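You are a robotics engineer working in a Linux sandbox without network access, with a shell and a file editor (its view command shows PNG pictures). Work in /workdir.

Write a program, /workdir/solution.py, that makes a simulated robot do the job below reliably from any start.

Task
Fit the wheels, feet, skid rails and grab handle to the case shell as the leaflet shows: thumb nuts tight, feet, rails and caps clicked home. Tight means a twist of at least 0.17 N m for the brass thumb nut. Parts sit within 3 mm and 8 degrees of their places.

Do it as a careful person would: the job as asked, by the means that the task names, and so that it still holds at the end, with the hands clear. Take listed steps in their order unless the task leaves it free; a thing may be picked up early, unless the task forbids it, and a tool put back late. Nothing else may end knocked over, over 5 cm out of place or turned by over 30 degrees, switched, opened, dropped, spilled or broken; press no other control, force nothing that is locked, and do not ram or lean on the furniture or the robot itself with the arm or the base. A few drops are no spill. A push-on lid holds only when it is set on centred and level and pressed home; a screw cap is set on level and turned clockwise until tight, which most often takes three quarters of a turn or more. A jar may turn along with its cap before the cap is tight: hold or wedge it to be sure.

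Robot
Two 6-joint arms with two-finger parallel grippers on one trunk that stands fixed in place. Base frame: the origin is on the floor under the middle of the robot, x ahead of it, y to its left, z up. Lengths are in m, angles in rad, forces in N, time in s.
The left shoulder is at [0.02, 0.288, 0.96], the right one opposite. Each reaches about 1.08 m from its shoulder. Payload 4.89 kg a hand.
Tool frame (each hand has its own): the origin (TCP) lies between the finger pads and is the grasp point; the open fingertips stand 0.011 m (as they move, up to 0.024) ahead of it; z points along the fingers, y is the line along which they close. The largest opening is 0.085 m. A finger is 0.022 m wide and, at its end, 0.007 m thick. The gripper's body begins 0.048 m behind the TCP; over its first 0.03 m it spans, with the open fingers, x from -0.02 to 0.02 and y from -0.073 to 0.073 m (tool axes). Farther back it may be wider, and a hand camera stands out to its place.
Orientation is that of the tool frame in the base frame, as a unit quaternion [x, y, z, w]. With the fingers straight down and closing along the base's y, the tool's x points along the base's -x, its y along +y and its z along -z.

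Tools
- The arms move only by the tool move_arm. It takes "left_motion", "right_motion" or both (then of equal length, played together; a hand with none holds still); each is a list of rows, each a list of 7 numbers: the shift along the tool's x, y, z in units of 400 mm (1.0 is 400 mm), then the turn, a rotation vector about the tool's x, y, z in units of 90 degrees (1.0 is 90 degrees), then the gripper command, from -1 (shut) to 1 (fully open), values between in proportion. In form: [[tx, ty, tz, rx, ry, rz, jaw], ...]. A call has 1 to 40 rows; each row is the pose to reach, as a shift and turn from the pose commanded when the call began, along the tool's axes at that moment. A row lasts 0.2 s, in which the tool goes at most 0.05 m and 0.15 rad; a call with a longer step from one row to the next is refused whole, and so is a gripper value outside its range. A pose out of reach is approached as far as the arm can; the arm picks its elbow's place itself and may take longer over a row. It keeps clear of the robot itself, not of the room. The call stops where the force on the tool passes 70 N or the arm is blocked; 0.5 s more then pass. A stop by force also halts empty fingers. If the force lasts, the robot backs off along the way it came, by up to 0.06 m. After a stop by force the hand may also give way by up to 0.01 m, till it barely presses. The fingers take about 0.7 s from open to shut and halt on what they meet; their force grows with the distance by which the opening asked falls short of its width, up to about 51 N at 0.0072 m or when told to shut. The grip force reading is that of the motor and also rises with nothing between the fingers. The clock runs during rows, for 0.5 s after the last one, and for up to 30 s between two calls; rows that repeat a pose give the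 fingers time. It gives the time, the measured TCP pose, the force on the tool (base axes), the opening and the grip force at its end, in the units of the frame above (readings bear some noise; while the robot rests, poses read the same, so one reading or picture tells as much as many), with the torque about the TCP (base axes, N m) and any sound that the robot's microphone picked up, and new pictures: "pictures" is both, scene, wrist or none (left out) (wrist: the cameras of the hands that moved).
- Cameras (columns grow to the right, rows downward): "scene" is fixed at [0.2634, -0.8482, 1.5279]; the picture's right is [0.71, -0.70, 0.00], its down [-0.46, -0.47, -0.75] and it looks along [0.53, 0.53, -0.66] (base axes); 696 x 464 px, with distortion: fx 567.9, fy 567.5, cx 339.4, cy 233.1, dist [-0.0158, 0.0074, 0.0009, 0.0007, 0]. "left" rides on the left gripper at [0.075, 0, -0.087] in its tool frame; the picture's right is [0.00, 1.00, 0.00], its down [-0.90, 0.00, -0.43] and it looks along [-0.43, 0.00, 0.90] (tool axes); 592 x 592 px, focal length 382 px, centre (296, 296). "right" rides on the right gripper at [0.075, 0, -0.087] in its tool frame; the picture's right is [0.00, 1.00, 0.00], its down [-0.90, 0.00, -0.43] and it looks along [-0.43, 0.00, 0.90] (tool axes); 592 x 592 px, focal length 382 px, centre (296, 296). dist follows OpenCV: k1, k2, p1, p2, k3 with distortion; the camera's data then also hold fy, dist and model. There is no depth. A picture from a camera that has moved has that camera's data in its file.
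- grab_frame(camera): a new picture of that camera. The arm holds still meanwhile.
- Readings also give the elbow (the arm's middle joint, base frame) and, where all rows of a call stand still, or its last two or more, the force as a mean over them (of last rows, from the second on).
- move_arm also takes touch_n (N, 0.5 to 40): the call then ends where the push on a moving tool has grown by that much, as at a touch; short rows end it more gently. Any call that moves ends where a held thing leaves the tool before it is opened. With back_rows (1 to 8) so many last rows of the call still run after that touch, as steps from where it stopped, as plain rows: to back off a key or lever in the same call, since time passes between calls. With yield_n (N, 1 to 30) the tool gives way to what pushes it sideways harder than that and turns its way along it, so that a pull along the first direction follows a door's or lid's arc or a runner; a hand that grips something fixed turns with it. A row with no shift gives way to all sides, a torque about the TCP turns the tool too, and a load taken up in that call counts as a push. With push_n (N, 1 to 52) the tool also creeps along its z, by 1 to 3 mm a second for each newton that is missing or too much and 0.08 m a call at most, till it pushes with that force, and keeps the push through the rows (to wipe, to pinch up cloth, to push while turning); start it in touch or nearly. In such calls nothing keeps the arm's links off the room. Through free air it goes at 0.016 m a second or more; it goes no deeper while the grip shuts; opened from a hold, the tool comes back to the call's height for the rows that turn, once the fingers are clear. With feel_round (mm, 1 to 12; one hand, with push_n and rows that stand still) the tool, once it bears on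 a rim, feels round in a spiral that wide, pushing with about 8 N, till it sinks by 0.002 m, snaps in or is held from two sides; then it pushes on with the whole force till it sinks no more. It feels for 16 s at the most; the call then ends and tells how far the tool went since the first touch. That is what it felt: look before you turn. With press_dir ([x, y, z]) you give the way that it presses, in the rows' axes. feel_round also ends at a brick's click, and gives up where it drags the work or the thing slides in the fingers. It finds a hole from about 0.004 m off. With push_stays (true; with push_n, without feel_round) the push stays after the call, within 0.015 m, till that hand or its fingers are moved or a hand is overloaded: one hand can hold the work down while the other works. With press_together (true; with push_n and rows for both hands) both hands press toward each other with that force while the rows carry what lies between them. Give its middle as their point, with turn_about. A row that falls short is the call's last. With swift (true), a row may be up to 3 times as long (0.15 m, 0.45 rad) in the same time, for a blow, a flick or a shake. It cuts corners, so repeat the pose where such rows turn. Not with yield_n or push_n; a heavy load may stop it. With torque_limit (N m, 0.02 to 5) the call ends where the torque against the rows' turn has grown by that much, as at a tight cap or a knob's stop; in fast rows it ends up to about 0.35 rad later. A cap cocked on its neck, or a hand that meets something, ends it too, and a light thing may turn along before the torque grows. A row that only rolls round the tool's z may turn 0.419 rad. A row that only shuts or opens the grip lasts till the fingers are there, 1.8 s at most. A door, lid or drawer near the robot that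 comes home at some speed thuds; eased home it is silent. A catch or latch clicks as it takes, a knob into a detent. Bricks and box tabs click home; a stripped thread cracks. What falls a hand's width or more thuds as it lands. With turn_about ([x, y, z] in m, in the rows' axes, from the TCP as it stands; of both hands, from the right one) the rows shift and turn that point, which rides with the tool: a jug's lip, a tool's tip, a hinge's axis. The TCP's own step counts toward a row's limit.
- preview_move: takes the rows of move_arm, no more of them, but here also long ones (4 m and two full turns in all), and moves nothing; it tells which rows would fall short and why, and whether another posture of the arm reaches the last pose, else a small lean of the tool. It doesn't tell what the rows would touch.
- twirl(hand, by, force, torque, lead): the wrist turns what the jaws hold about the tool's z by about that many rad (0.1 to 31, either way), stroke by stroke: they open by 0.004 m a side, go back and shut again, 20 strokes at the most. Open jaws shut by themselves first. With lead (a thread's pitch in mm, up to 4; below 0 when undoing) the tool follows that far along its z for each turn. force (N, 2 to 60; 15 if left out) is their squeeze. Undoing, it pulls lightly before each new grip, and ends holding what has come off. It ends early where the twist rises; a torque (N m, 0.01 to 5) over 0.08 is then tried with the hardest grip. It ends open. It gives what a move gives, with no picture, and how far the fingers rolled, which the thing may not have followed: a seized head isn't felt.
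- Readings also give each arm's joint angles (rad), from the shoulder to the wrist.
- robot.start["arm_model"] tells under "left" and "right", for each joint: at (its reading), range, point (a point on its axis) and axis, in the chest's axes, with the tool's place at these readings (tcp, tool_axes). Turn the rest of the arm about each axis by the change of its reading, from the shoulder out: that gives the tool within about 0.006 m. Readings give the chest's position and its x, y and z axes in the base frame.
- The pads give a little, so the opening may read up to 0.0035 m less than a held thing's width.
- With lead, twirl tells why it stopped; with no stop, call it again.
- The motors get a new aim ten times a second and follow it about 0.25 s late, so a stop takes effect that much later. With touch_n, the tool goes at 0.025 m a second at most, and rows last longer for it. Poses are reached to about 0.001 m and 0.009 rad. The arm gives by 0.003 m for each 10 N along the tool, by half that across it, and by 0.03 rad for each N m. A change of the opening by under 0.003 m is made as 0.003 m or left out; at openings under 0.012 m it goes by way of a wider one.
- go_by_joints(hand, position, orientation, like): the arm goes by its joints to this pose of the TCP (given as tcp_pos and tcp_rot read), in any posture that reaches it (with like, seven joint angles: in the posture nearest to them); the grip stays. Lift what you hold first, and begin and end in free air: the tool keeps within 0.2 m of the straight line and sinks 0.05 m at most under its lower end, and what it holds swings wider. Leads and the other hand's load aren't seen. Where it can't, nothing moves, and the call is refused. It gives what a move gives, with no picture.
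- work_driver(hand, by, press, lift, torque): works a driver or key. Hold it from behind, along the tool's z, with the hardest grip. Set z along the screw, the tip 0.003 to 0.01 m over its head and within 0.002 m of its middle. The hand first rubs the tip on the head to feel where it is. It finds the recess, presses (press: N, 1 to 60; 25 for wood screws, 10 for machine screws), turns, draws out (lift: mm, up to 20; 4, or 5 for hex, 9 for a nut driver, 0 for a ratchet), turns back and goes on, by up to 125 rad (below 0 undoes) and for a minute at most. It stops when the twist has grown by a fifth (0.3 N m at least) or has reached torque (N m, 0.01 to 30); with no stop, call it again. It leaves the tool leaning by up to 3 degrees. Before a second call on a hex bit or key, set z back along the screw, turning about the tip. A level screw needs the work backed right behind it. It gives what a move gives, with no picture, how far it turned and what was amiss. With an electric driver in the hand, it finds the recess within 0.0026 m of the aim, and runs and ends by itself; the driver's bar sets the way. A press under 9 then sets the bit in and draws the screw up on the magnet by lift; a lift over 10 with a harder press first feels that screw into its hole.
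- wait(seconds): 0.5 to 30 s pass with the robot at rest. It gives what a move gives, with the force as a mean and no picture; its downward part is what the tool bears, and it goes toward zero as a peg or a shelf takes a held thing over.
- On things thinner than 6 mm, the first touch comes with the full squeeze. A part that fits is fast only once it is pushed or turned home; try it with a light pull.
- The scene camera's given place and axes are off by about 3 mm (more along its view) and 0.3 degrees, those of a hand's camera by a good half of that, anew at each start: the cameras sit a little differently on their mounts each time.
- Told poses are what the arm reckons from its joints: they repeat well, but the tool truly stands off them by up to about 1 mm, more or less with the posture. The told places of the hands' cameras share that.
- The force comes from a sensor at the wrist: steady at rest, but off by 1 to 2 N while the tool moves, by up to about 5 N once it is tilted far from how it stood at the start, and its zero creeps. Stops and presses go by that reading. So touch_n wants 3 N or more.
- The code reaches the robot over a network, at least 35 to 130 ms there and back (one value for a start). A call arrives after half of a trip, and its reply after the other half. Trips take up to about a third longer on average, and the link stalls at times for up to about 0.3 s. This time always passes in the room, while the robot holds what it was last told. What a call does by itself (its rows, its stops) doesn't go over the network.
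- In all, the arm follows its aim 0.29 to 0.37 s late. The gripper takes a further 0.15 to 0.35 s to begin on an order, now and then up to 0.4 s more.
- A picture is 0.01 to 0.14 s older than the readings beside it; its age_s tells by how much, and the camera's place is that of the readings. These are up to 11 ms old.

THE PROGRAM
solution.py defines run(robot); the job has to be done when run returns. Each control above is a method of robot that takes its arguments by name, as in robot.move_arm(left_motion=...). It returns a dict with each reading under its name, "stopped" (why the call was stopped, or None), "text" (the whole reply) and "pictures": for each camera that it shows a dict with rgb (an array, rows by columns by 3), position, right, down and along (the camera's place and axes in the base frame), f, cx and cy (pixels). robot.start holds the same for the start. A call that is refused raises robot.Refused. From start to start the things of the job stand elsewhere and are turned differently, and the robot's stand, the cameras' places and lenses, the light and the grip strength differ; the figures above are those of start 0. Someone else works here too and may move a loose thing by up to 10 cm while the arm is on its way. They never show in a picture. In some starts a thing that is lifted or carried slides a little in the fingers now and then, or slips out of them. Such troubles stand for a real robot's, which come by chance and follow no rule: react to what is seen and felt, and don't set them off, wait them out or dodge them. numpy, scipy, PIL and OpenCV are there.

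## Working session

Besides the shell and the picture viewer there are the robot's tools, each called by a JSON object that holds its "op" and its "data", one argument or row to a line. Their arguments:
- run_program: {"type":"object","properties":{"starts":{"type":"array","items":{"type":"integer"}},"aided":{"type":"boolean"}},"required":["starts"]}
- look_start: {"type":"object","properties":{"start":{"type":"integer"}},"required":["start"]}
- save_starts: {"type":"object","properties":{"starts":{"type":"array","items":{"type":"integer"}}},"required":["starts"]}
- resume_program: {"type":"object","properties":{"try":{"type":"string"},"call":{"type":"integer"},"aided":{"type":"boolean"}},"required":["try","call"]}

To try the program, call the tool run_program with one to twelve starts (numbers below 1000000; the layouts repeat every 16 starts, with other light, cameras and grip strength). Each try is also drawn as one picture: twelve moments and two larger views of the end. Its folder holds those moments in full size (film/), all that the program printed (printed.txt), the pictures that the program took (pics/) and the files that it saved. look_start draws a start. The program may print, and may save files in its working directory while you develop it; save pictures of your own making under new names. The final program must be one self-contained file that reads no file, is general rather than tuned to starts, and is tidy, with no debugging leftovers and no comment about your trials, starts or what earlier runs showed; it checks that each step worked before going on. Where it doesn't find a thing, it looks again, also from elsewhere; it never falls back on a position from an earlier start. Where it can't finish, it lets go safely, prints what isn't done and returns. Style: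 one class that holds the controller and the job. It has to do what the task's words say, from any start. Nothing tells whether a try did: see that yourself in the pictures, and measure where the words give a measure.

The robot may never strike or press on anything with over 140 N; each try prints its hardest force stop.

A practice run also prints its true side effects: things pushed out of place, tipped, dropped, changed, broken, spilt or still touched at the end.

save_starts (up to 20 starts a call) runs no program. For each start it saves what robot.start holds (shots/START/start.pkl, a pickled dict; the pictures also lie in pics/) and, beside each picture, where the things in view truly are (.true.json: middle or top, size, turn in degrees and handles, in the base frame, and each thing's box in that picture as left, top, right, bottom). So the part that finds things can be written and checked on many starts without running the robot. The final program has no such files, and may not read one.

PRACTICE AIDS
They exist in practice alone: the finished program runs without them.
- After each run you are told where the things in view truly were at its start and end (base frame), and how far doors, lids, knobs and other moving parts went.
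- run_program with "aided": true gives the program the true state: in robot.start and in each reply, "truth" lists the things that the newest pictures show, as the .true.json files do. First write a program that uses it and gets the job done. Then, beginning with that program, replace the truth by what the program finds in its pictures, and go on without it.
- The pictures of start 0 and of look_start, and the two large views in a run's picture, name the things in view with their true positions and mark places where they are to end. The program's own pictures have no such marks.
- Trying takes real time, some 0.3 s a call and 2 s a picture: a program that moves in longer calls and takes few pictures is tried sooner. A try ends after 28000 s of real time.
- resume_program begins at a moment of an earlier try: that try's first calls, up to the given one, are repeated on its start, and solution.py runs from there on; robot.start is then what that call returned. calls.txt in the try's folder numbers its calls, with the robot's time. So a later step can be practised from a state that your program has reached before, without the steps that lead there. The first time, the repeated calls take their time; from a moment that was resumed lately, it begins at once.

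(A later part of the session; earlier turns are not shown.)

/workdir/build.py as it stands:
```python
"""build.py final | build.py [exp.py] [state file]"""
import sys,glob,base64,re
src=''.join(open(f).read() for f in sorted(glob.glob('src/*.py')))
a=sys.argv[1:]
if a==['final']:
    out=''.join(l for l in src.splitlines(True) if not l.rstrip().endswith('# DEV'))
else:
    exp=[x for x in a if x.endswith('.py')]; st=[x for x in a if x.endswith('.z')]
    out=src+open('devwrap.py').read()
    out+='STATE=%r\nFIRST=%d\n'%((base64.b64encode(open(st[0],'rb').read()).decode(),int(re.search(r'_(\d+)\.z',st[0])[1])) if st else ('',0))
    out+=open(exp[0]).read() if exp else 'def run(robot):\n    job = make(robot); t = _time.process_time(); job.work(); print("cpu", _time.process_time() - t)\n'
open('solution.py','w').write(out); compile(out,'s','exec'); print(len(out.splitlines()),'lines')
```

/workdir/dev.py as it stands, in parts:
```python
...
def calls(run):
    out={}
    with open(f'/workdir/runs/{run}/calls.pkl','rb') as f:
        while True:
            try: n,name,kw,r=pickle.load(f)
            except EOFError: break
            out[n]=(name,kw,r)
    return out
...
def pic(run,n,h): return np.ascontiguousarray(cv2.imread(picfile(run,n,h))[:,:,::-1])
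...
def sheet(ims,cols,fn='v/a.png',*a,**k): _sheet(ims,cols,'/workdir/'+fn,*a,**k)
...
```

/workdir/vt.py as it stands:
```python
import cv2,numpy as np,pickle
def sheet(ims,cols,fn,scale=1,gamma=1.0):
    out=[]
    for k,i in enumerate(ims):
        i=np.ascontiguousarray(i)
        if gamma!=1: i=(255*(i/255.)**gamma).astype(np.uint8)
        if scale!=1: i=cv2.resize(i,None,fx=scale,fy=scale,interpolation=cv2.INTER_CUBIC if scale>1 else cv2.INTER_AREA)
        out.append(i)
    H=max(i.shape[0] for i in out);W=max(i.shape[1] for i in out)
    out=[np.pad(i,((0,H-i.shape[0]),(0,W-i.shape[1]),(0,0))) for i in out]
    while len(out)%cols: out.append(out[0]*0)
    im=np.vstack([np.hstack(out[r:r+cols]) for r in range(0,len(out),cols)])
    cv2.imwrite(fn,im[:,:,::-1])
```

```bash
cd /workdir && grep -v "6dof" runs/021_start19/printed.txt | cut -c1-170 | head -120
```

```text
[110 0s] ===== survey
[110 0s] plan thumb nut right 0.1 lean 0.0
[112 368s] seen thumb nut e0.73 c0.88 [ 0.5   0.35 -0.  ] [-0.   -0.    0.02] 
[115 375s] gripped thumb nut e0.91 c0.97 [-0.23 -0.37  0.72] [-0.04 -0.4  -0.06] open 23.5
[116 378s] in hand thumb nut e0.93 c0.92 [ 0.39 -0.17 -0.36] [-0.26  0.21  0.01] open 23.5
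[116 378s] shell shell e0.91 c0.98 [-1.79 -0.73 -0.  ] [0.   0.   0.16] 
[118 383s] in hand thumb nut e0.92 c0.92 [-0.23  0.26 -0.  ] [ 0.02  0.13 -0.01] open 23.5
[118 383s] shell shell e0.90 c0.96 [-0.12  0.19  0.  ] [-0.    0.    0.04] 
[120 386s] off [-0.27 -0.09  9.65]
[121 387s] down thumb nut stopped in row 3 TOUCH [-0.16 -0.18  6.05]
[123 393s] stroke 0.574 5.051 None [2.2, -1.7, -1.5] [-0.04, -0.12, 0.03] 24.9
[126 401s] stroke 1.149 5.051 None [-4.6, -2.2, 1.2] [0.07, -0.02, 0.04] 24.1
[129 410s] stroke 1.723 5.051 None [-3.3, -1.8, 0.4] [0.09, 0.02, 0.02] 24.1
[132 419s] stroke 2.298 5.051 None [-0.5, -0.4, 0.7] [0.09, -0.1, 0.04] 24.9
[135 428s] stroke 2.872 5.051 None [-0.3, 0.1, 0.4] [0.0, -0.1, 0.04] 24.9
[138 436s] stroke 3.447 5.051 None [-3.3, -0.7, 1.7] [-0.11, 0.13, 0.03] 24.1
[141 444s] stroke 4.022 5.051 None [-4.7, -1.1, 0.4] [0.07, -0.09, 0.03] 24.4
[144 453s] stroke 4.596 5.051 None [0.8, 0.8, 0.6] [-0.21, 0.1, 0.03] 24.9
[147 466s] stroke 5.171 5.051 None [2.4, -1.8, 1.1] [0.07, -0.1, 0.02] 24.9
[150 479s] stroke 5.746 5.051 None [-0.5, -1.1, 0.6] [-0.06, -0.02, 0.04] 24.1
  [153] move_arm: stopped in row 18 (right hand): the torque grew by the amount asked; the commanded pose is now the measured one
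[153 488s] stroke 6.005 5.051 stopped in row 18 (right hand): the torque grew by the amoun [-0.1, -0.4, 1.1] [-0.01, -0.12, -0.08] 24.1
[157 495s]    twist 0.26 0.01
[158 496s]    twist 0.23 0.01
[159 497s]    twist 0.18 0.01
[160 498s]    twist 0.11 0.01
[161 499s]    twist -0.04 0.01
[162 500s]    twist 0.15 0.01
[163 501s]    twist 0.29 0.01
[166 506s] shell shell e0.86 c0.99 [-1.46 -0.26 -0.  ] [ 0.   -0.   -0.36] 
[166 506s] fitted thumb nut e0.76 c0.95 [1.31 0.07 0.3 ] [ 0.73  1.67 -0.03] 
[166 506s] ===== thumb nut
[166 506s] plan thumb nut right 0.1 lean 0.0
[168 516s] seen thumb nut e0.70 c0.86 [0.31 0.46 0.  ] [-0.   -0.   -0.02] 
[171 522s] gripped thumb nut e0.92 c0.97 [-0.34 -1.07  0.35] [-0.08  0.19 -0.01] open 24.4
[172 526s] in hand thumb nut e0.92 c0.97 [-0.17  0.41  0.15] [ 0.09 -0.16 -0.01] open 24.4
[172 526s] shell shell e0.70 c0.98 [ 0.33 -0.29  0.  ] [0.   0.   0.03] 
[174 530s] in hand thumb nut e0.93 c0.96 [-0.13  0.21 -0.12] [-0.14  0.09  0.  ] open 24.4
[174 530s] shell shell e0.71 c0.99 [0.32 0.22 0.  ] [-0. -0.  0.] 
[176 533s] off [-0.14 -0.35  9.78]
[177 534s] down thumb nut stopped in row 4 TOUCH [-0.61 -0.15  5.78]
[179 540s] stroke 0.577 4.778 None [1.3, -1.9, -2.7] [-0.28, -0.08, 0.03] 24.9
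[182 549s] stroke 1.159 4.778 None [-2.6, 1.1, 0.1] [0.0, 0.0, 0.03] 24.1
[185 558s] stroke 1.738 4.778 None [-3.2, 1.3, 0.7] [0.14, -0.15, 0.02] 24.1
[188 566s] stroke 2.318 4.778 None [-2.7, 1.8, 3.3] [0.05, -0.13, 0.04] 24.9
[191 575s] stroke 2.899 4.778 None [-2.3, 1.9, 0.6] [-0.06, -0.05, 0.03] 24.9
[194 584s] stroke 3.478 4.778 None [-0.2, -0.3, 0.7] [-0.01, -0.07, 0.04] 24.9
[197 592s] stroke 4.058 4.778 None [-5.3, 3.0, 1.2] [-0.02, -0.06, 0.02] 24.1
[200 601s] stroke 4.638 4.778 None [-3.8, 2.6, 1.2] [0.16, 0.07, 0.03] 24.1
[203 614s] stroke 5.218 4.778 None [-0.1, -0.8, 0.6] [0.1, -0.05, 0.03] 24.4
[206 627s] stroke 5.799 4.778 None [-2.7, 1.6, 1.6] [-0.03, -0.11, 0.02] 24.9
  [209] move_arm: stopped in row 18 (right hand): the torque grew by the amount asked; the commanded pose is now the measured one
[209 636s] stroke 6.051 4.778 stopped in row 18 (right hand): the torque grew by the amoun [1.1, 1.7, 0.6] [0.03, -0.12, -0.07] 24.4
[213 642s]    twist 0.16 0.01
[214 644s]    twist 0.17 0.01
[215 645s]    twist 0.17 0.01
[216 646s]    twist 0.31 0.01
[219 650s] shell shell e0.88 c0.98 [-1.42 -0.42  0.  ] [ 0.    0.   -0.35] 
[219 650s] fitted thumb nut e0.74 c0.94 [ 0.51 -0.24  0.7 ] [ 0.29  0.34 -0.03] 
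[219 650s] ===== thumb nut
[219 650s] plan thumb nut right 0.101 lean 0.0
[221 659s] seen thumb nut e0.70 c0.87 [0.07 1.12 0.  ] [-0.   -0.   -0.04] 
[224 666s] gripped thumb nut e0.90 c0.96 [-0.28 -0.96  0.59] [-0.03  0.13  0.09] open 24.1
[225 671s] in hand thumb nut e0.91 c0.97 [-0.18  0.02 -0.03] [0.03 0.02 0.01] open 24.1
[225 671s] shell shell e0.61 c1.00 [ 0.26 -1.44  0.  ] [ 0.   -0.    0.48] 
[227 676s] in hand thumb nut e0.89 c0.97 [-0.28  0.22  0.02] [ 0.06 -0.09  0.01] open 24.1
[227 676s] shell shell e0.57 c0.99 [-0.78  0.3   0.  ] [ 0.   -0.   -0.36] 
[229 678s] off [0.54 0.82 9.98]
[230 680s] down thumb nut stopped in row 5 TOUCH [-0.41  0.07  5.98]
[232 686s] stroke 0.637 4.984 None [2.3, -1.7, 0.5] [-0.06, -0.05, 0.03] 24.1
[235 695s] stroke 1.274 4.984 None [0.4, -2.7, 0.2] [0.02, -0.11, 0.02] 24.9
[238 704s] stroke 1.911 4.984 None [-2.9, -3.0, 0.6] [-0.01, -0.04, 0.02] 24.9
[241 713s] stroke 2.549 4.984 None [-4.5, -1.3, 0.5] [0.0, -0.05, 0.02] 24.1
[244 722s] stroke 3.186 4.984 None [-0.5, 0.0, 0.3] [0.06, -0.1, 0.04] 24.9
[247 730s] stroke 3.821 4.984 None [-2.8, 0.8, 0.7] [0.04, -0.07, 0.04] 24.4
[250 739s] stroke 4.458 4.984 None [-0.6, -0.5, 0.3] [-0.06, -0.1, 0.03] 24.1
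[253 752s] stroke 5.096 4.984 None [2.2, -1.0, 1.2] [0.04, -0.05, 0.03] 24.9
[256 766s] stroke 5.733 4.984 None [-0.9, 0.0, 0.6] [-0.06, -0.08, 0.02] 24.4
  [259] move_arm: stopped in row 18 (right hand): the torque grew by the amount asked; the commanded pose is now the measured one
[259 776s] stroke 6.018 4.984 stopped in row 18 (right hand): the torque grew by the amoun [-1.0, 0.0, 1.9] [-0.11, -0.08, -0.12] 24.1
[263 783s]    twist 0.17 0.01
[264 784s]    twist 0.26 0.01
[265 785s]    twist 0.32 0.01
[268 789s] shell shell e0.85 c0.99 [-1.18  0.2   0.  ] [0.   0.   0.37] 
[268 789s] fitted thumb nut e0.82 c0.90 [ 0.53 -0.06  1.24] [ 0.03 -0.87  0.03] 
[268 789s] ===== thumb nut
[268 789s] plan thumb nut right 0.2 lean 0.0
[271 805s] seen thumb nut e0.74 c0.87 [0.15 0.83 0.  ] [-0.   -0.    0.01] 
[274 811s] gripped thumb nut e0.93 c0.96 [-0.82 -1.01  0.4 ] [-0.01 -0.07  0.06] open 24.1
[275 817s] in hand thumb nut e0.94 c0.90 [-0.3   0.15 -0.42] [-0.05  0.31 -0.01] open 24.1
[275 817s] shell shell e0.89 c0.99 [ 0.34 -0.22 -0.  ] [ 0.  0. -0.] 
[277 822s] in hand thumb nut e0.91 c0.91 [ 0.03 -0.02  0.12] [ 0.1  -0.02 -0.01] open 24.1
[277 822s] shell shell e0.95 c0.99 [-0.1  -0.03  0.  ] [ 0.   -0.   -0.02] 
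[279 824s] off [-0.43 -0.23  8.8 ]
[280 826s] down thumb nut stopped in row 4 TOUCH [0.13 0.03 5.6 ]
[282 831s] stroke 0.625 4.597 None [1.5, 1.5, -2.0] [-0.2, 0.12, 0.02] 24.9
[285 840s] stroke 1.25 4.597 None [-0.7, 0.1, 0.2] [-0.06, -0.09, 0.04] 24.9
[288 848s] stroke 1.876 4.597 None [-5.4, -1.9, 0.9] [-0.03, -0.1, 0.04] 24.1
[291 857s] stroke 2.501 4.597 None [-0.8, -0.8, 0.5] [-0.04, -0.08, 0.03] 24.1
[294 866s] stroke 3.128 4.597 None [-3.7, 0.6, -0.1] [-0.03, -0.09, 0.03] 24.9
[297 874s] stroke 3.754 4.597 None [-0.4, 0.0, 0.4] [-0.03, -0.08, 0.05] 24.9
[300 883s] stroke 4.38 4.597 None [-3.4, 2.0, 0.6] [0.03, -0.07, 0.04] 24.1
[303 896s] stroke 5.005 4.597 None [-3.7, -3.9, 0.6] [-0.01, -0.11, 0.03] 24.1
[306 910s] stroke 5.631 4.597 None [-0.7, -0.1, 0.2] [-0.04, -0.09, 0.05] 24.9
  [309] move_arm: stopped in row 27 (right hand): the torque grew by the amount asked; the commanded pose is now the measured one
[309 921s] stroke 6.073 4.597 stopped in row 27 (right hand): the torque grew by the amoun [-0.9, 0.1, 0.6] [0.09, -0.04, -0.16] 24.9
[313 928s]    twist 0.27 0.03
[314 929s]    twist 0.32 0.03
[317 933s] shell shell e0.80 c0.97 [-1.54  0.46  0.  ] [0.   0.   0.17] 
[317 933s] fitted thumb nut e0.78 c0.94 [ 0.93 -0.3   0.22] [-0.11 -0.36 -0.01] 
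[317 933s] ===== thumb nut
All parts are fitted.
```

View /workdir/runs/021_start19/film.png

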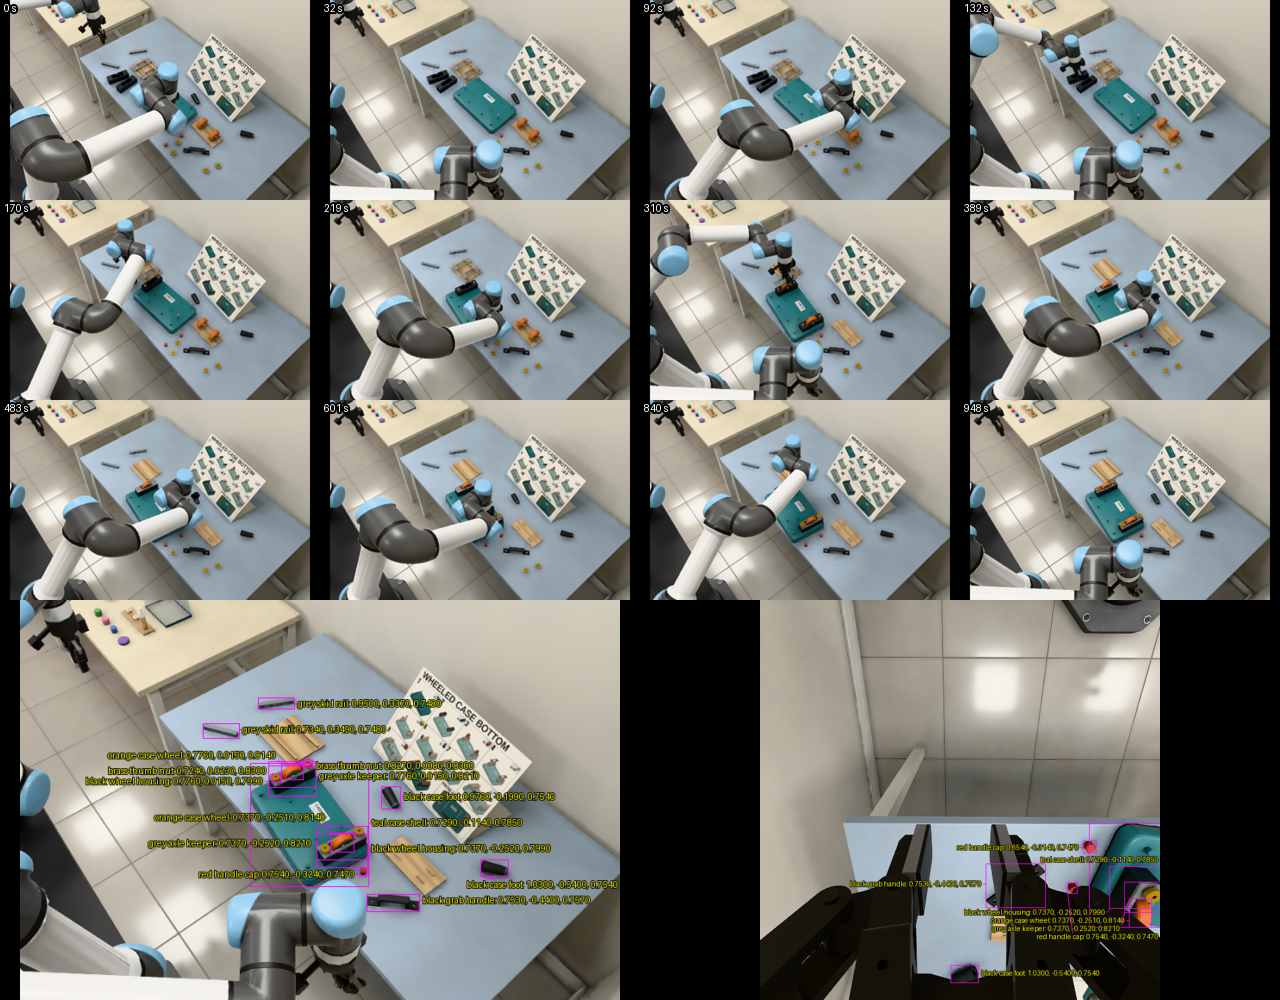

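```bash
cd /workdir && python build.py
```

```text
1700 lines
```

{"op": "run_program", "data": {
  "starts": [32,33,34,39]
}}

```text
start 32: the program ran to its end; ended at 1493 s after 558 calls; force stops 0; side effects: none; picture: runs/022_start32/film.png
truly, at the start (base frame, m): teal case shell middle [0.907, -0.183, 0.785], turned -93.0 degrees; black wheel housing middle [0.708, 0.015, 0.759], turned -161.0 degrees; orange case wheel middle [0.957, -0.427, 0.78], turned 172.0 degrees; grey axle keeper middle [0.959, 0.15, 0.759], turned -99.0 degrees; black wheel housing middle [0.716, 0.251, 0.759], turned 113.0 degrees; orange case wheel middle [0.945, -0.516, 0.78], turned 172.0 degrees; grey axle keeper middle [0.945, 0.062, 0.759], turned -99.0 degrees; black grab handle middle [0.667, -0.395, 0.757], turned -97.0 degrees; black case foot middle [0.75, -0.462, 0.754], turned -80.0 degrees; grey skid rail middle [0.99, 0.239, 0.748], turned 81.0 degrees; red handle cap middle [0.679, -0.255, 0.747], turned 143.0 degrees; black case foot middle [0.909, -0.697, 0.754], turned -151.0 degrees; grey skid rail middle [0.773, 0.353, 0.748], turned -128.0 degrees; red handle cap middle [0.815, -0.414, 0.747], turned 22.0 degrees; brass thumb nut middle [0.681, -0.161, 0.746], turned -82.0 degrees; brass thumb nut middle [0.861, -0.569, 0.746], turned -159.0 degrees
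truly, at the end (base frame, m): teal case shell middle [0.751, -0.143, 0.785], turned -105.0 degrees; black wheel housing middle [0.744, -0.281, 0.799], turned 76.0 degrees; orange case wheel middle [0.812, -0.019, 0.814], turned 165.0 degrees; grey axle keeper middle [0.813, -0.02, 0.821], turned -105.0 degrees; black wheel housing middle [0.812, -0.02, 0.799], turned 76.0 degrees; orange case wheel middle [0.744, -0.281, 0.814], turned 166.0 degrees; grey axle keeper middle [0.743, -0.281, 0.821], turned -104.0 degrees; black grab handle middle [0.685, -0.126, 0.797], turned 75.0 degrees; black case foot middle [0.643, -0.254, 0.813], turned 90.0 degrees; grey skid rail middle [0.759, -0.22, 0.788], turned 76.0 degrees; red handle cap middle [0.699, -0.074, 0.794], turned -142.0 degrees; black case foot middle [0.712, 0.007, 0.813], turned 114.0 degrees; grey skid rail middle [0.796, -0.081, 0.788], turned -105.0 degrees; red handle cap middle [0.671, -0.178, 0.794], turned 111.0 degrees; brass thumb nut middle [0.863, -0.033, 0.83], turned -145.0 degrees; brass thumb nut middle [0.793, -0.294, 0.83], turned 162.0 degrees
ipped cap e0.84 c0.99 [ 0.08 -0.01  0.24] [ 0.22  0.28 -0.  ] open 17.7
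[518 1432s] in hand cap e0.72 c1.00 [-0.08  0.21  1.69] [ 0.08  0.08 -0.  ] open 17.7
[518 1432s] shell shell e0.94 c1.00 [0.11 0.66 0.  ] [-0.    0.   -0.15] 
[518 1432s]    6dof [-0.01 -0.17 -0.  ] 0.175
[520 1436s] in hand cap e0.74 c0.99 [-0.15 -0.36 -0.34] [-0.05 -0.07  0.  ] open 17.7
[520 1436s] shell shell e0.97 c0.99 [0.03 0.17 0.  ] [-0.    0.   -0.02] 
[520 1436s]    6dof [-0.03 -0.22 -0.  ] 0.149
[522 1438s] off [-0.49  0.51 12.29]
[523 1440s] down cap stopped in row 4 TOUCH [-0.49 -0.19 10.19]
[525 1443s] in hand cap e0.73 c1.00 [0.04 0.3  0.16] [-0.03  0.01 -0.  ] open 17.7
[525 1443s] shell shell e0.94 c0.99 [0.25 0.39 0.  ] [-0.    0.   -0.19] 
[525 1443s]    6dof [-0.19 -0.58 -0.  ] 0.374
[527 1445s] off [ 1.33 -0.08 13.45]
[528 1446s] down cap stopped in row 4 TOUCH [ 0.63  0.02 10.95]
[530 1449s] in hand cap e0.70 c1.00 [ 0.2  -0.45 -0.23] [-0.04 -0.03  0.  ] open 17.7
[530 1449s] shell shell e0.96 c0.99 [ 0.18 -0.11  0.  ] [-0.    0.   -0.13] 
[530 1449s]    6dof [-0.1  -0.38 -0.  ] 0.243
[532 1451s] off [-1.7  -0.29 13.73]
[533 1453s] down cap stopped in row 4 TOUCH [-0.71 -0.36  9.73]
[535 1456s] in hand cap e0.71 c1.00 [-0.02  0.47  0.19] [ 0.07 -0.06 -0.  ] open 17.7
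[535 1456s] shell shell e0.95 c0.98 [0.28 0.4  0.  ] [-0.   0.  -0.2] 
[535 1456s]    6dof [-0.13 -0.51 -0.  ] 0.313
[537 1458s] off [-0.18  1.13 13.21]
[538 1459s] down cap stopped in row 3 TOUCH [-0.12  0.67 10.71]
[540 1462s] in hand cap e0.74 c0.99 [-0.42 -0.1  -0.3 ] [-0.05  0.06 -0.  ] open 17.7
[540 1462s] shell shell e0.97 c0.98 [-0.26 -0.01 -0.  ] [0.   0.   0.05] 
[540 1462s]    6dof [0.1  0.11 0.  ] -0.047
[542 1465s] off [-0.62 -0.38 12.6 ]
[543 1466s] down cap stopped in row 5 TOUCH [-0.28 -0.72  3.7 ]
[546 1471s] shell shell e0.97 c1.00 [ 0.16  0.   -0.  ] [-0.    0.   -0.03] 
[546 1471s]    6dof [0.06 0.06 0.  ] -0.038
[546 1471s] fitted cap e0.86 c1.00 [-0.1  -0.35  2.76] [-0.38  0.28  0.01] 
[548 1476s]    press [ 0.4 -0.3  0.9] [ 0.47 -0.03  2.51] False
[549 1477s]    press [-0.7 -0.6  6.7] [0.57 0.07 2.41] False
[550 1478s]    press [-2.6 -0.8 11.2] [0.67 0.17 2.21] False
[551 1479s]    press [-1.9  0.7 15. ] [0.67 0.17 2.11] False
[552 1480s]    press [-3.1  0.  21.2] [ 0.57 -0.03  1.91] False
  [553] move_arm: heard: snap
[553 1481s]    press [-2.1 -1.8 23.7] [-0.03 -0.03  1.11] True
[554 1482s] pressed cap True 1.111
[554 1482s] ===== cap
All parts are fitted.
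cpu 64.837053811

start 33: the program ran to its end; ended at 487 s after 109 calls; force stops 0; side effects: none; picture: runs/022_start33/film.png
truly, at the start (base frame, m): teal case shell middle [0.827, -0.063, 0.785], turned 86.0 degrees; black wheel housing middle [0.799, 0.168, 0.759], turned 93.0 degrees; orange case wheel middle [0.968, -0.313, 0.78], turned 166.0 degrees; grey axle keeper middle [0.954, 0.268, 0.759], turned -90.0 degrees; black wheel housing middle [0.771, 0.267, 0.759], turned -98.0 degrees; orange case wheel middle [0.946, -0.401, 0.78], turned 166.0 degrees; grey axle keeper middle [0.954, 0.178, 0.759], turned -90.0 degrees; black grab handle middle [0.725, -0.356, 0.757], turned -82.0 degrees; black case foot middle [0.827, -0.287, 0.754], turned -162.0 degrees; grey skid rail middle [1.019, 0.386, 0.748], turned 72.0 degrees; red handle cap middle [0.961, -0.514, 0.747], turned -10.0 degrees; black case foot middle [0.844, -0.361, 0.754], turned 142.0 degrees; grey skid rail middle [0.844, 0.442, 0.748], turned 97.0 degrees; red handle cap middle [0.826, -0.42, 0.747], turned -164.0 degrees; brass thumb nut middle [1.096, -0.429, 0.746], turned 162.0 degrees; brass thumb nut middle [0.869, -0.445, 0.746], turned -91.0 degrees
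truly, at the end (base frame, m): teal case shell middle [0.787, -0.06, 0.785], turned 96.0 degrees; black wheel housing middle [0.799, 0.168, 0.759], turned 93.0 degrees; orange case wheel middle [0.968, -0.313, 0.78], turned 166.0 degrees; grey axle keeper middle [0.954, 0.268, 0.759], turned -90.0 degrees; black wheel housing middle [0.744, 0.07, 0.799], turned -84.0 degrees; orange case wheel middle [0.946, -0.401, 0.78], turned 166.0 degrees; grey axle keeper middle [0.954, 0.178, 0.759], turned -90.0 degrees; black grab handle middle [0.725, -0.356, 0.757], turned -82.0 degrees; black case foot middle [0.827, -0.287, 0.754], turned -162.0 degrees; grey skid rail middle [1.019, 0.386, 0.748], turned 72.0 degrees; red handle cap middle [0.961, -0.514, 0.747], turned -10.0 degrees; black case foot middle [0.844, -0.361, 0.754], turned 142.0 degrees; grey skid rail middle [0.844, 0.442, 0.748], turned 97.0 degrees; red handle cap middle [0.826, -0.42, 0.747], turned -164.0 degrees; brass thumb nut middle [1.096, -0.429, 0.746], turned 162.0 degrees; brass thumb nut middle [0.869, -0.445, 0.746], turned -91.0 degrees
 0.91 up -0.06 [ 844.1 -360.8  754.1] 142.1
    cap          0.89 up  1.00 [ 826.7 -420.1  747.5] -2.3
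    foot         0.89 up -0.06 [ 827.7 -286.8  754.1] -161.8
    thumb nut    0.83 up  1.00 [ 778.5 -497.1  746. ] 0.9
    rail         0.88 up  1.00 [1018.7  386.6  747.9] 72.1
    rail         0.84 up  1.00 [844.2 442.4 747.9] 97.2
    thumb nut    0.83 up  1.00 [ 868.9 -444.6  746. ] -0.5
    thumb nut    0.83 up  1.00 [ 701.2 -488.1  746. ] 1.2
    thumb nut    0.76 up  1.00 [1096.5 -428.8  746. ] 3.5
    handle       0.76 up  1.00 [ 725.2 -356.3  756.8] 97.8
    wheel        0.83 up  0.00 [ 946.3 -400.2  780. ] 64.0
    keeper       0.85 up  1.00 [953.6 268.9 759.4] 90.0
    wheel        0.83 up -0.00 [ 968.  -312.8  780. ] -133.8
    keeper       0.84 up  1.00 [953.8 178.6 759.4] 90.0
    housing      0.72 up -0.01 [799.3 168.2 758.2] 147.0
[95 410s] ===== survey
Setback: no way to bring the housing to its seat
[107 471s] shell fits [(np.float64(0.87), array([-0.1,  0.1])), (np.float64(0.87), array([-0.1,  0.1])), (np.float64(0.32), array([-51.1, 125.8])), (np.float64(0.42), array([  17.1, -147.2]))]
[107 471s] missing []
    shell        0.87 up  1.00 [787.6 -59.7 785.5] 96.6
    housing      0.86 up  1.00 [744.4  71.7 799.3] -83.4
    keeper rack  0.00 up  1.00 [953.  224.  748.5] 90.0
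    wheel rack   0.00 up  1.00 [ 947.4 -361.6  746. ] 76.0
    cap          0.87 up  1.00 [ 961.5 -514.   747.5] 1.6
    foot         0.89 up -0.06 [ 844.1 -360.7  754.1] 142.0
    cap          0.87 up  1.00 [ 826.5 -420.1  747.5] -2.1
    foot         0.88 up -0.06 [ 827.5 -287.   754.1] -161.8
    thumb nut    0.84 up  1.00 [ 778.4 -497.2  746. ] 0.9
    rail         0.82 up  1.00 [1019.2  386.9  747.9] 72.4
    rail         0.80 up  1.00 [844.1 442.7 747.9] 97.2
    thumb nut    0.82 up  1.00 [ 868.9 -444.6  746. ] -0.4
    thumb nut    0.85 up  1.00 [ 701.  -488.1  746. ] 1.1
    thumb nut    0.77 up  1.00 [1096.4 -429.   746. ] 3.5
    handle       0.76 up  1.00 [ 725.2 -356.4  756.8] 97.9
    wheel        0.82 up  0.00 [ 946.4 -400.2  780. ] 70.9
    keeper       0.85 up  1.00 [953.8 269.  759.4] 90.1
    wheel        0.81 up  0.00 [ 968.2 -312.7  780. ] 77.6
    keeper       0.83 up  1.00 [953.7 178.8 759.4] 89.9
    housing      0.69 up -0.01 [799.4 168.5 758.2] 147.2
[107 471s] ===== survey
Setback: no way to bring the housing to its seat
Not fitted: 1 x housing, 2 x wheel, 2 x keeper, 4 x thumb nut, 2 x foot, 2 x rail, 1 x handle, 2 x cap
cpu 85.735065667

start 34: the program ran to its end; ended at 1142 s after 347 calls; force stops 0; side effects: none; picture: runs/022_start34/film.png
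truly, at the start (base frame, m): teal case shell middle [0.816, 0.004, 0.785], turned -9.0 degrees; black wheel housing middle [0.726, 0.239, 0.759], turned -105.0 degrees; orange case wheel middle [1.052, -0.233, 0.78], turned -179.0 degrees; grey axle keeper middle [0.911, 0.303, 0.759], turned -84.0 degrees; black wheel housing middle [0.907, 0.404, 0.759], turned 91.0 degrees; orange case wheel middle [1.054, -0.323, 0.78], turned -179.0 degrees; grey axle keeper middle [0.921, 0.213, 0.759], turned -84.0 degrees; black grab handle middle [0.725, -0.344, 0.757], turned 89.0 degrees; black case foot middle [0.828, -0.371, 0.754], turned 21.0 degrees; grey skid rail middle [0.681, 0.339, 0.748], turned 72.0 degrees; red handle cap middle [0.675, -0.162, 0.747], turned -101.0 degrees; black case foot middle [0.844, -0.225, 0.754], turned -137.0 degrees; grey skid rail middle [0.714, 0.469, 0.748], turned 64.0 degrees; red handle cap middle [0.918, -0.223, 0.747], turned -8.0 degrees; brass thumb nut middle [0.909, -0.495, 0.746], turned -101.0 degrees; brass thumb nut middle [0.953, -0.36, 0.746], turned 79.0 degrees
truly, at the end (base frame, m): 
.00 [740.7 199.3 813.5] 2.5
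    keeper       0.85 up  1.00 [740.7 199.3 821. ] 92.5
    keeper       0.84 up  1.00 [752.4 -71.4 821. ] 92.5
    thumb nut    0.81 up  1.00 [804.5 -69.2 829.6] -162.5
    thumb nut    0.80 up  1.00 [700.4 -73.7 829.6] -162.5
    thumb nut    0.81 up  1.00 [688.6 197.1 829.6] -162.5
    wheel rack   0.00 up  1.00 [1050. -278.  746.] 90.0
    keeper rack  0.00 up  1.00 [916.7 257.7 748.5] 96.6
    cap          0.85 up  1.00 [ 673.7 -162.5  747.5] -0.8
    handle       0.78 up  1.00 [ 724.  -343.7  756.8] 89.4
    foot         0.81 up -0.06 [ 827.3 -371.8  754.1] 20.5
    foot         0.83 up -0.06 [ 843.8 -225.3  754.1] -136.5
    cap          0.87 up  1.00 [ 918.1 -223.3  747.5] -0.5
    rail         0.68 up  1.00 [680.9 339.7 747.8] 71.8
    rail         0.85 up  1.00 [713.4 469.8 747.9] 64.5
    thumb nut    0.81 up -1.00 [ 874.3 -499.8  745.1] 179.6
[333 1075s] ===== survey
Setback: no way to bring the thumb nut to its seat
[345 1132s] shell fits [(np.float64(0.87), array([-0.3, -0. ])), (np.float64(0.87), array([-0.3, -0. ])), (np.float64(0.31), array([-37.8, 130.6])), (np.float64(0.22), array([  73.5, -128.8]))]
[345 1132s] missing []
    shell        0.87 up  1.00 [718.4  62.7 785.5] -87.5
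    housing      0.84 up  1.00 [740.5 199.3 799.3] -87.5
    housing      0.89 up  1.00 [752.1 -71.5 799.3] -87.5
    wheel        0.88 up  0.00 [752.1 -71.5 813.5] 105.5
    wheel        0.88 up -0.00 [740.5 199.3 813.5] 2.5
    keeper       0.85 up  1.00 [740.5 199.3 821. ] 92.5
    keeper       0.84 up  1.00 [752.1 -71.5 821. ] 92.5
    thumb nut    0.81 up  1.00 [804.2 -69.2 829.6] -162.5
    thumb nut    0.80 up  1.00 [700.1 -73.7 829.6] -162.5
    thumb nut    0.81 up  1.00 [688.4 197.  829.6] -162.5
    wheel rack   0.00 up  1.00 [1050.9 -279.1  746. ] 90.8
    keeper rack  0.00 up  1.00 [916.9 258.  748.5] 96.3
    cap          0.88 up  1.00 [ 673.8 -162.3  747.5] -0.9
    handle       0.78 up  1.00 [ 723.7 -344.3  756.8] 89.4
    foot         0.83 up -0.06 [ 827.4 -371.7  754.1] 20.6
    foot         0.82 up -0.06 [ 843.7 -225.2  754.1] -136.4
    cap          0.87 up  1.00 [ 917.8 -223.4  747.5] -0.5
    rail         0.67 up  1.00 [680.7 340.1 747.8] 71.8
    rail         0.80 up  1.00 [713.3 470.2 747.9] 64.8
    thumb nut    0.86 up -1.00 [ 874.5 -499.2  745.1] 179.6
[345 1132s] ===== survey
Setback: no way to bring the thumb nut to its seat
Not fitted: 1 x thumb nut, 2 x foot, 2 x rail, 1 x handle, 2 x cap
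cpu 67.00829238

start 39: the program ran to its end; ended at 561 s after 118 calls; force stops 0; side effects: none; picture: runs/022_start39/film.png
truly, at the start (base frame, m): teal case shell middle [0.797, -0.094, 0.785], turned 173.0 degrees; black wheel housing middle [0.701, 0.138, 0.759], turned 63.0 degrees; orange case wheel middle [0.933, -0.395, 0.78], turned -157.0 degrees; grey axle keeper middle [0.996, 0.219, 0.759], turned -106.0 degrees; black wheel housing middle [0.797, 0.254, 0.759], turned 122.0 degrees; orange case wheel middle [0.969, -0.478, 0.78], turned -157.0 degrees; grey axle keeper middle [0.971, 0.133, 0.759], turned -106.0 degrees; black grab handle middle [0.648, -0.332, 0.757], turned 103.0 degrees; black case foot middle [0.827, -0.453, 0.754], turned -3.0 degrees; grey skid rail middle [0.88, 0.438, 0.748], turned -142.0 degrees; red handle cap middle [0.984, -0.284, 0.747], turned 76.0 degrees; black case foot middle [0.866, -0.278, 0.754], turned 116.0 degrees; grey skid rail middle [0.68, 0.34, 0.748], turned -6.0 degrees; red handle cap middle [0.732, -0.478, 0.747], turned 82.0 degrees; brass thumb nut middle [1.024, -0.097, 0.746], turned 42.0 degrees; brass thumb nut middle [0.679, -0.493, 0.746], turned -139.0 degrees
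truly, at the end (base frame, m): teal case shell middle [0.727, 0.01, 0.785], turned 101.0 degrees; black wheel housing middle [0.674, 0.137, 0.799], turned -80.0 degrees; orange case wheel middle [0.933, -0.395, 0.78], turned -157.0 degrees; grey axle keeper middle [0.996, 0.219, 0.759], turned -106.0 degrees; black wheel housing middle [0.797, 0.254, 0.759], turned 122.0 degrees; orange case wheel middle [0.969, -0.478, 0.78], turned -157.0 degrees; grey axle keeper middle [0.971, 0.133, 0.759], turned -106.0 degrees; black grab handle middle [0.648, -0.332, 0.757], turned 103.0 degrees; black case foot middle [0.827, -0.453, 0.754], turned -3.0 degrees; grey skid rail middle [0.88, 0.438, 0.748], turned -142.0 degrees; red handle cap middle [0.984, -0.284, 0.747], turned 76.0 degrees; black case foot middle [0.866, -0.278, 0.754], turned 116.0 degrees; grey skid rail middle [0.68, 0.34, 0.748], turned -6.0 degrees; red handle cap middle [0.732, -0.478, 0.747], turned 82.0 degrees; brass thumb nut middle [1.024, -0.097, 0.746], turned 42.0 degrees; brass thumb nut middle [0.679, -0.493, 0.746], turned -139.0 degrees
  0.90 up  1.00 [ 983.4 -282.7  747.5] 2.0
    cap          0.84 up  1.00 [ 731.3 -477.9  747.5] -0.3
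    keeper       0.86 up  1.00 [969.4 134.  759.4] 73.6
    keeper       0.87 up  1.00 [996.1 220.  759.4] 73.6
    wheel        0.82 up -0.00 [ 932.7 -394.2  780. ] -66.5
    foot         0.86 up -0.06 [ 865.2 -277.7  754.1] 116.1
    rail         0.82 up  1.00 [879.9 439.7 747.8] 37.6
    thumb nut    0.77 up  1.00 [1023.   -96.5  746. ] -0.6
    thumb nut    0.83 up  1.00 [ 830.2 -618.3  746. ] -0.6
    handle       0.77 up  1.00 [ 647.9 -331.8  756.8] 103.1
    thumb nut    0.79 up  1.00 [ 705.  -330.8  746. ] 0.6
    wheel        0.86 up -0.00 [ 968.5 -477.1  780. ] -57.9
    housing      0.78 up -1.00 [795.8 255.4 759.2] -58.0
    foot         0.80 up -0.06 [ 827.  -452.4  753.6] -3.3
    thumb nut    0.67 up  1.00 [ 678.5 -492.7  745.7] 1.2
[104 484s] ===== survey
Setback: no way to bring the housing to its seat
[116 547s] shell fits [(np.float64(0.84), array([-0.,  0.])), (np.float64(0.84), array([-0.,  0.])), (np.float64(0.4), array([  26.8, -129.8])), (np.float64(0.28), array([-70.3, 127.5]))]
[116 547s] missing []
    shell        0.84 up  1.00 [726.4  10.3 785.6] 100.8
    housing      0.80 up  1.00 [673.6 138.2 799.3] -79.2
    keeper rack  0.00 up  1.00 [982.7 176.9 748.5] 73.8
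    wheel rack   0.00 up  1.00 [ 948.6 -435.7  746. ] 113.2
    rail         0.85 up  1.00 [678.2 341.  747.9] 174.4
    cap          0.89 up  1.00 [ 983.6 -282.5  747.5] 2.4
    cap          0.84 up  1.00 [ 731.3 -477.8  747.5] -0.4
    keeper       0.83 up  1.00 [969.8 134.1 759.4] 73.6
    keeper       0.85 up  1.00 [996.3 220.2 759.4] 73.7
    wheel        0.82 up -0.00 [ 932.6 -394.1  780. ] -71.0
    foot         0.86 up -0.06 [ 865.5 -278.1  754.1] 116.1
    rail         0.84 up  1.00 [880.1 440.  747.8] 37.8
    thumb nut    0.78 up  1.00 [1022.2  -96.4  746. ] -0.5
    thumb nut    0.84 up  1.00 [ 830. -618.  746.] -0.6
    handle       0.79 up  1.00 [ 647.3 -331.   756.8] 103.4
    thumb nut    0.83 up  1.00 [ 705.2 -330.8  746. ] 0.5
    wheel        0.85 up -0.00 [ 968.4 -476.7  780. ] -57.7
    housing      0.78 up -1.00 [795.8 255.4 759.2] -58.0
    foot         0.81 up -0.06 [ 826.9 -452.1  753.6] -3.4
    thumb nut    0.61 up  1.00 [ 678.4 -492.4  745.7] 1.2
[116 547s] ===== survey
Setback: no way to bring the housing to its seat
Not fitted: 1 x housing, 2 x wheel, 2 x keeper, 4 x thumb nut, 2 x foot, 2 x rail, 1 x handle, 2 x cap
cpu 94.75158937500001
```

```bash
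cd /workdir; ls runs | tail -4
```

```text
022_start32
022_start33
022_start34
022_start39
```

```bash
cd /workdir && cat > lg.sh <<'E'
#!/bin/bash
# lg.sh run : the notable lines of a run
grep -v "6dof\|shell shell\|^    \|   press\|stroke\|twist\| off \|in hand\|seen \|gripped\|fitted .* e0\|torque grew\|shell fits\|=====" runs/$1/printed.txt | sed 's/np.float64//g' | cut -c1-${2:-170}
E
chmod +x lg.sh; for s in 33 39 34; do echo "== $s"; ./lg.sh 022_start$s 260 | head -60; done; grep -n "housing " runs/022_start33/printed.txt | head -20 | cut -c1-150;  grep -n "housing " runs/022_start39/printed.txt | head -20| cut -c1-150
```

```text
== 33
[12 50s] mount [ 2.66  0.03  0.55 -1.23 -1.08  0.76  1.34 -1.18  1.42  0.28 -2.96 -0.61] per view [0.15 0.1  0.15 0.32 0.49 0.28]
[12 50s] missing [('housing', 1)]
[16 84s] identify housing [0.8  0.17 0.76] [0.] [((0.69), [1.0, 0.01, -0.01]), ((0.69), [1.0, -0.0, -0.01]), ((0.29), [-0.0, 0.0, 1.0]), ((0.27), [-0.0, 0.0, -1.0]), ((0.27), [-0.0, -0.0, -1.0]), ((0.26), [1.0, -0.0, -0.0])]
[16 84s] plan housing left 0.101 lean 0.0
[27 119s] down housing stopped in row 4 TOUCH [-0.02 -0.17 49.73]
[32 129s] down housing None [0.5  0.21 0.1 ]
[35 134s] berth [ 0.79 -0.06] 96.384 4.975 []
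[42 156s] slid None
[46 166s] berth [ 0.79 -0.06] 96.53 3.971 []
Setback: no way to bring the housing to its seat
[59 228s] missing []
Setback: no way to bring the housing to its seat
[71 290s] missing []
Setback: no way to bring the housing to its seat
[83 351s] missing []
Setback: no way to bring the housing to its seat
[95 410s] missing []
Setback: no way to bring the housing to its seat
[107 471s] missing []
Setback: no way to bring the housing to its seat
Not fitted: 1 x housing, 2 x wheel, 2 x keeper, 4 x thumb nut, 2 x foot, 2 x rail, 1 x handle, 2 x cap
cpu 85.735065667
== 39
[12 50s] mount [ 2.67 -0.21 -3.03 -3.6  -4.95  0.75 -3.05 -0.12  1.74 -1.59  1.9  -1.89] per view [0.15 0.25 0.17 0.53 0.45 0.6 ]
[12 50s] missing [('housing', 1), ('thumb nut', 1), ('foot', 1)]
[16 84s] identify housing [0.8  0.26 0.76] [0.] [((0.77), [0.0, 0.0, -1.0]), ((0.57), [0.99, 0.01, 0.16]), ((0.58), [0.98, -0.01, -0.18])]
[21 109s] identify foot [ 0.83 -0.45  0.75] [0.] [((0.74), [1.0, 0.0, -0.06]), ((0.51), [0.99, 0.15, 0.05]), ((0.34), [1.0, 0.0, -0.06]), ((0.31), [0.99, -0.11, 0.12]), ((0.3), [1.0, -0.02, 0.0]), ((0.25), [1.0, -0.0, -0.06])]
[25 129s] identify thumb nut [ 0.68 -0.49  0.75] [0.] [((0.84), [0.0, 0.0, 1.0]), ((0.82), [-0.0, -0.0, -1.0])]
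[25 129s] plan housing left 0.386 lean 15.0
[37 169s] down housing None [ 0.04 -0.71 -0.06]
[40 174s] berth [0.72 0.  ] 93.259 5.06 []
[49 216s] slid None
[52 222s] berth [0.73 0.01] 100.806 3.03 []
Setback: no way to bring the housing to its seat
[63 276s] missing []
Setback: no way to bring the housing to its seat
[75 339s] missing [('thumb nut', 1)]
[79 361s] identify thumb nut [ 0.68 -0.49  0.75] [0.] [((0.84), [0.0, -0.0, 1.0]), ((0.8), [-0.0, -0.0, -1.0])]
Setback: no way to bring the housing to its seat
[92 423s] missing []
Setback: no way to bring the housing to its seat
[104 484s] missing []
Setback: no way to bring the housing to its seat
[116 547s] missing []
Setback: no way to bring the housing to its seat
Not fitted: 1 x housing, 2 x wheel, 2 x keeper, 4 x thumb nut, 2 x foot, 2 x rail, 1 x handle, 2 x cap
cpu 94.75158937500001
== 34
[12 50s] mount [ 1.95 -0.28  1.54  2.25 -0.11 -0.01 -0.78  1.26  0.44 -0.19 -1.16  1.33] per view [0.12 0.23 0.2  0.74 0.55 0.38]
[12 50s] missing []
[12 50s] plan housing left 0.12 lean 0.0
[23 103s] down housing None [ 0.53 -0.24  0.58]
[26 108s] plan housing right 2.354 lean 40.0
[42 161s] down housing None [ 0.34 -0.48  0.33]
[45 166s] berth [0.71 0.06] -89.564 7.512 []
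[54 205s] slid None
[57 213s] berth [0.72 0.06] -87.252 5.527 []
[57 213s] plan wheel right 0.71 lean 25.0
[70 255s] down wheel stopped in row 5 TOUCH [ 0.28 -0.36  2.11]
[73 259s] plan wheel right 0.992 lean 25.0
[85 293s] down wheel None [0.37 0.44 1.18]
[88 298s] plan keeper left 0.2 lean 0.0
[99 333s] down keeper None [0.04 0.64 3.85]
[102 338s] plan keeper left 0.203 lean 0.0
[112 365s] down keeper None [ 0.06 -0.26  4.26]
[115 370s] plan thumb nut right 0.1 lean 0.0
  [121] move_arm: stopped in row 5 (right hand): the held thing left the tool; the commanded pose is now the measured one
Setback: the right hand was stopped: stopped in row 5 (right hand): the held thing left the tool; the commanded pose is now the measured one
[134 447s] missing [('thumb nut', 1)]
[138 468s] identify thumb nut [ 0.87 -0.5   0.75] [0.] [((0.85), [-0.0, 0.0, -1.0]), ((0.79), [-0.0, 0.0, 1.0]), ((0.15), [0.72, -0.28, -0.63]), ((0.27), [-0.05, 0.04, 1.0])]
[138 468s] plan thumb nut right 0.1 lean 0.0
[149 499s] down thumb nut stopped in row 5 TOUCH [ 0.41 -0.15  6.31]
[188 607s] plan thumb nut right 0.1 lean 0.0
[199 635s] down thumb nut stopped in row 3 TOUCH [-0.23  0.01  6.25]
[238 746s] plan thumb nut right 0.173 lean 0.0
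[251 782s] down thumb nut stopped in row 3 TOUCH [ 0.1  -0.28  5.94]
Setback: no way to bring the thumb nut to its seat
[309 962s] missing []
Setback: no way to bring the thumb nut to its seat
[321 1018s] missing []
Setback: no way to bring the thumb nut to its seat
[333 1075s] missing []
Setback: no way to bring the thumb nut to its seat
[345 1132s] missing []
Setback: no way to bring the thumb nut to its seat
Not fitted: 1 x thumb nut, 2 x foot, 2 x rail, 1 x handle, 2 x cap
cpu 67.00829238
3:[16 84s] identify housing [0.8  0.17 0.76] [0.] [(np.float64(0.69), [1.0, 0.01, -0.01]), (np.float64(0.69), [1.0, -0.0, -0.01]), (np.float64(0.29), 
16:    housing      0.86 up  1.00 [771.2 268.3 759.3] 82.3
23:    housing      0.69 up -0.01 [798.8 169.1 758.2] 147.1
25:[16 84s] plan housing left 0.101 lean 0.0
26:[18 100s] seen housing e0.85 c0.86 [0.07 0.11 0.  ] [-0.   -0.   -0.04] 
27:[21 107s] gripped housing e0.64 c0.76 [0.12 1.38 0.16] [-0.01 -0.12  0.21] open 40.0
28:[22 111s] in hand housing e0.75 c0.83 [0.38 0.26 0.35] [-0.05  0.1   0.07] open 40.0
31:[24 115s] in hand housing e0.74 c0.83 [-0.16 -0.26 -0.19] [-0.12 -0.15  0.04] open 40.0
35:[27 119s] down housing stopped in row 4 TOUCH [-0.02 -0.17 49.73]
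36:[29 122s] in hand housing e0.74 c0.83 [ 0.03  0.04 -0.02] [ 0.05  0.12 -0.06] open 40.0
40:[32 129s] down housing None [0.5  0.21 0.1 ]
43:[35 134s] fitted housing e0.85 c0.86 [-0.54  0.4  -0.04] [-0.12 -0.08  0.38] 
52:Setback: no way to bring the housing to its seat
56:    housing      0.86 up  1.00 [744.4  71.6 799.3] -83.4
74:    housing      0.69 up -0.01 [799.1 168.3 758.2] 146.9
76:Setback: no way to bring the housing to its seat
80:    housing      0.86 up  1.00 [744.6  71.8 799.3] -83.5
98:    housing      0.71 up -0.01 [799.3 168.4 758.2] 147.2
100:Setback: no way to bring the housing to its seat
104:    housing      0.86 up  1.00 [744.6  71.6 799.3] -83.4
3:[16 84s] identify housing [0.8  0.26 0.76] [0.] [(np.float64(0.77), [0.0, 0.0, -1.0]), (np.float64(0.57), [0.99, 0.01, 0.16]), (np.float64(0.58), [0
19:    housing      0.80 up  1.00 [699.6 139.  759.3] 63.1
23:    housing      0.77 up -1.00 [794.4 254.9 759.2] -57.6
27:[25 129s] plan housing left 0.386 lean 15.0
28:[28 144s] seen housing e0.88 c0.87 [ 1.5  -0.37 -0.  ] [-0.   -0.   -0.01] 
29:[31 151s] gripped housing e0.61 c0.69 [ 0.36  0.94 -0.08] [-0.27 -0.28  0.04] open 40.0
30:[32 158s] in hand housing e0.80 c0.94 [-0.15 -0.93 -5.43] [ 0.3  -0.2   0.03] open 40.0
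33:[34 162s] in hand housing e0.83 c0.99 [-0.1  -0.22  0.25] [-0.03 -0.02  0.07] open 40.0
37:[37 169s] down housing None [ 0.04 -0.71 -0.06]
40:[40 174s] fitted housing e0.79 c0.86 [ 0.28 -0.4  -0.21] [ 0.11  0.04 -0.48] 
49:Setback: no way to bring the housing to its seat
53:    housing      0.80 up  1.00 [673.6 138.1 799.3] -79.1
69:    housing      0.79 up -1.00 [795.  255.  759.2] -57.8
73:Setback: no way to bring the housing to its seat
78:    housing      0.80 up  1.00 [673.5 138.4 799.3] -79.2
94:    housing      0.77 up -1.00 [796.  255.3 759.2] -58.0
98:Setback: no way to bring the housing to its seat
102:    housing      0.80 up  1.00 [673.5 138.2 799.3] -79.1
118:    housing      0.76 up -1.00 [796.6 255.8 759.2] -58.0
122:Setback: no way to bring the housing to its seat
```

```bash
cd /workdir && cat > t.py <<'E'
from dev import *
ims=[]
for R,ns in (('022_start33',(14,15,16)),('022_start39',(14,15,16)),('022_start34',(136,137,138))):
    for n in ns:
        r=calls(R)[n][2]
        for h in r['pictures']:
            im=pic(R,n,h)[80:400,136:456]
            if '34' in R: im=cv2.resize(im[90:250,80:240],None,fx=2,fy=2)
            im=(255*(im/255.)**0.6).astype(np.uint8); cv2.putText(im,f'{R[-2:]} {n}',(3,20),0,0.7,(255,0,0),2); ims.append(im)
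sheet(ims,3,scale=1.3)
E
python t.py
```

```text
(no output)
```

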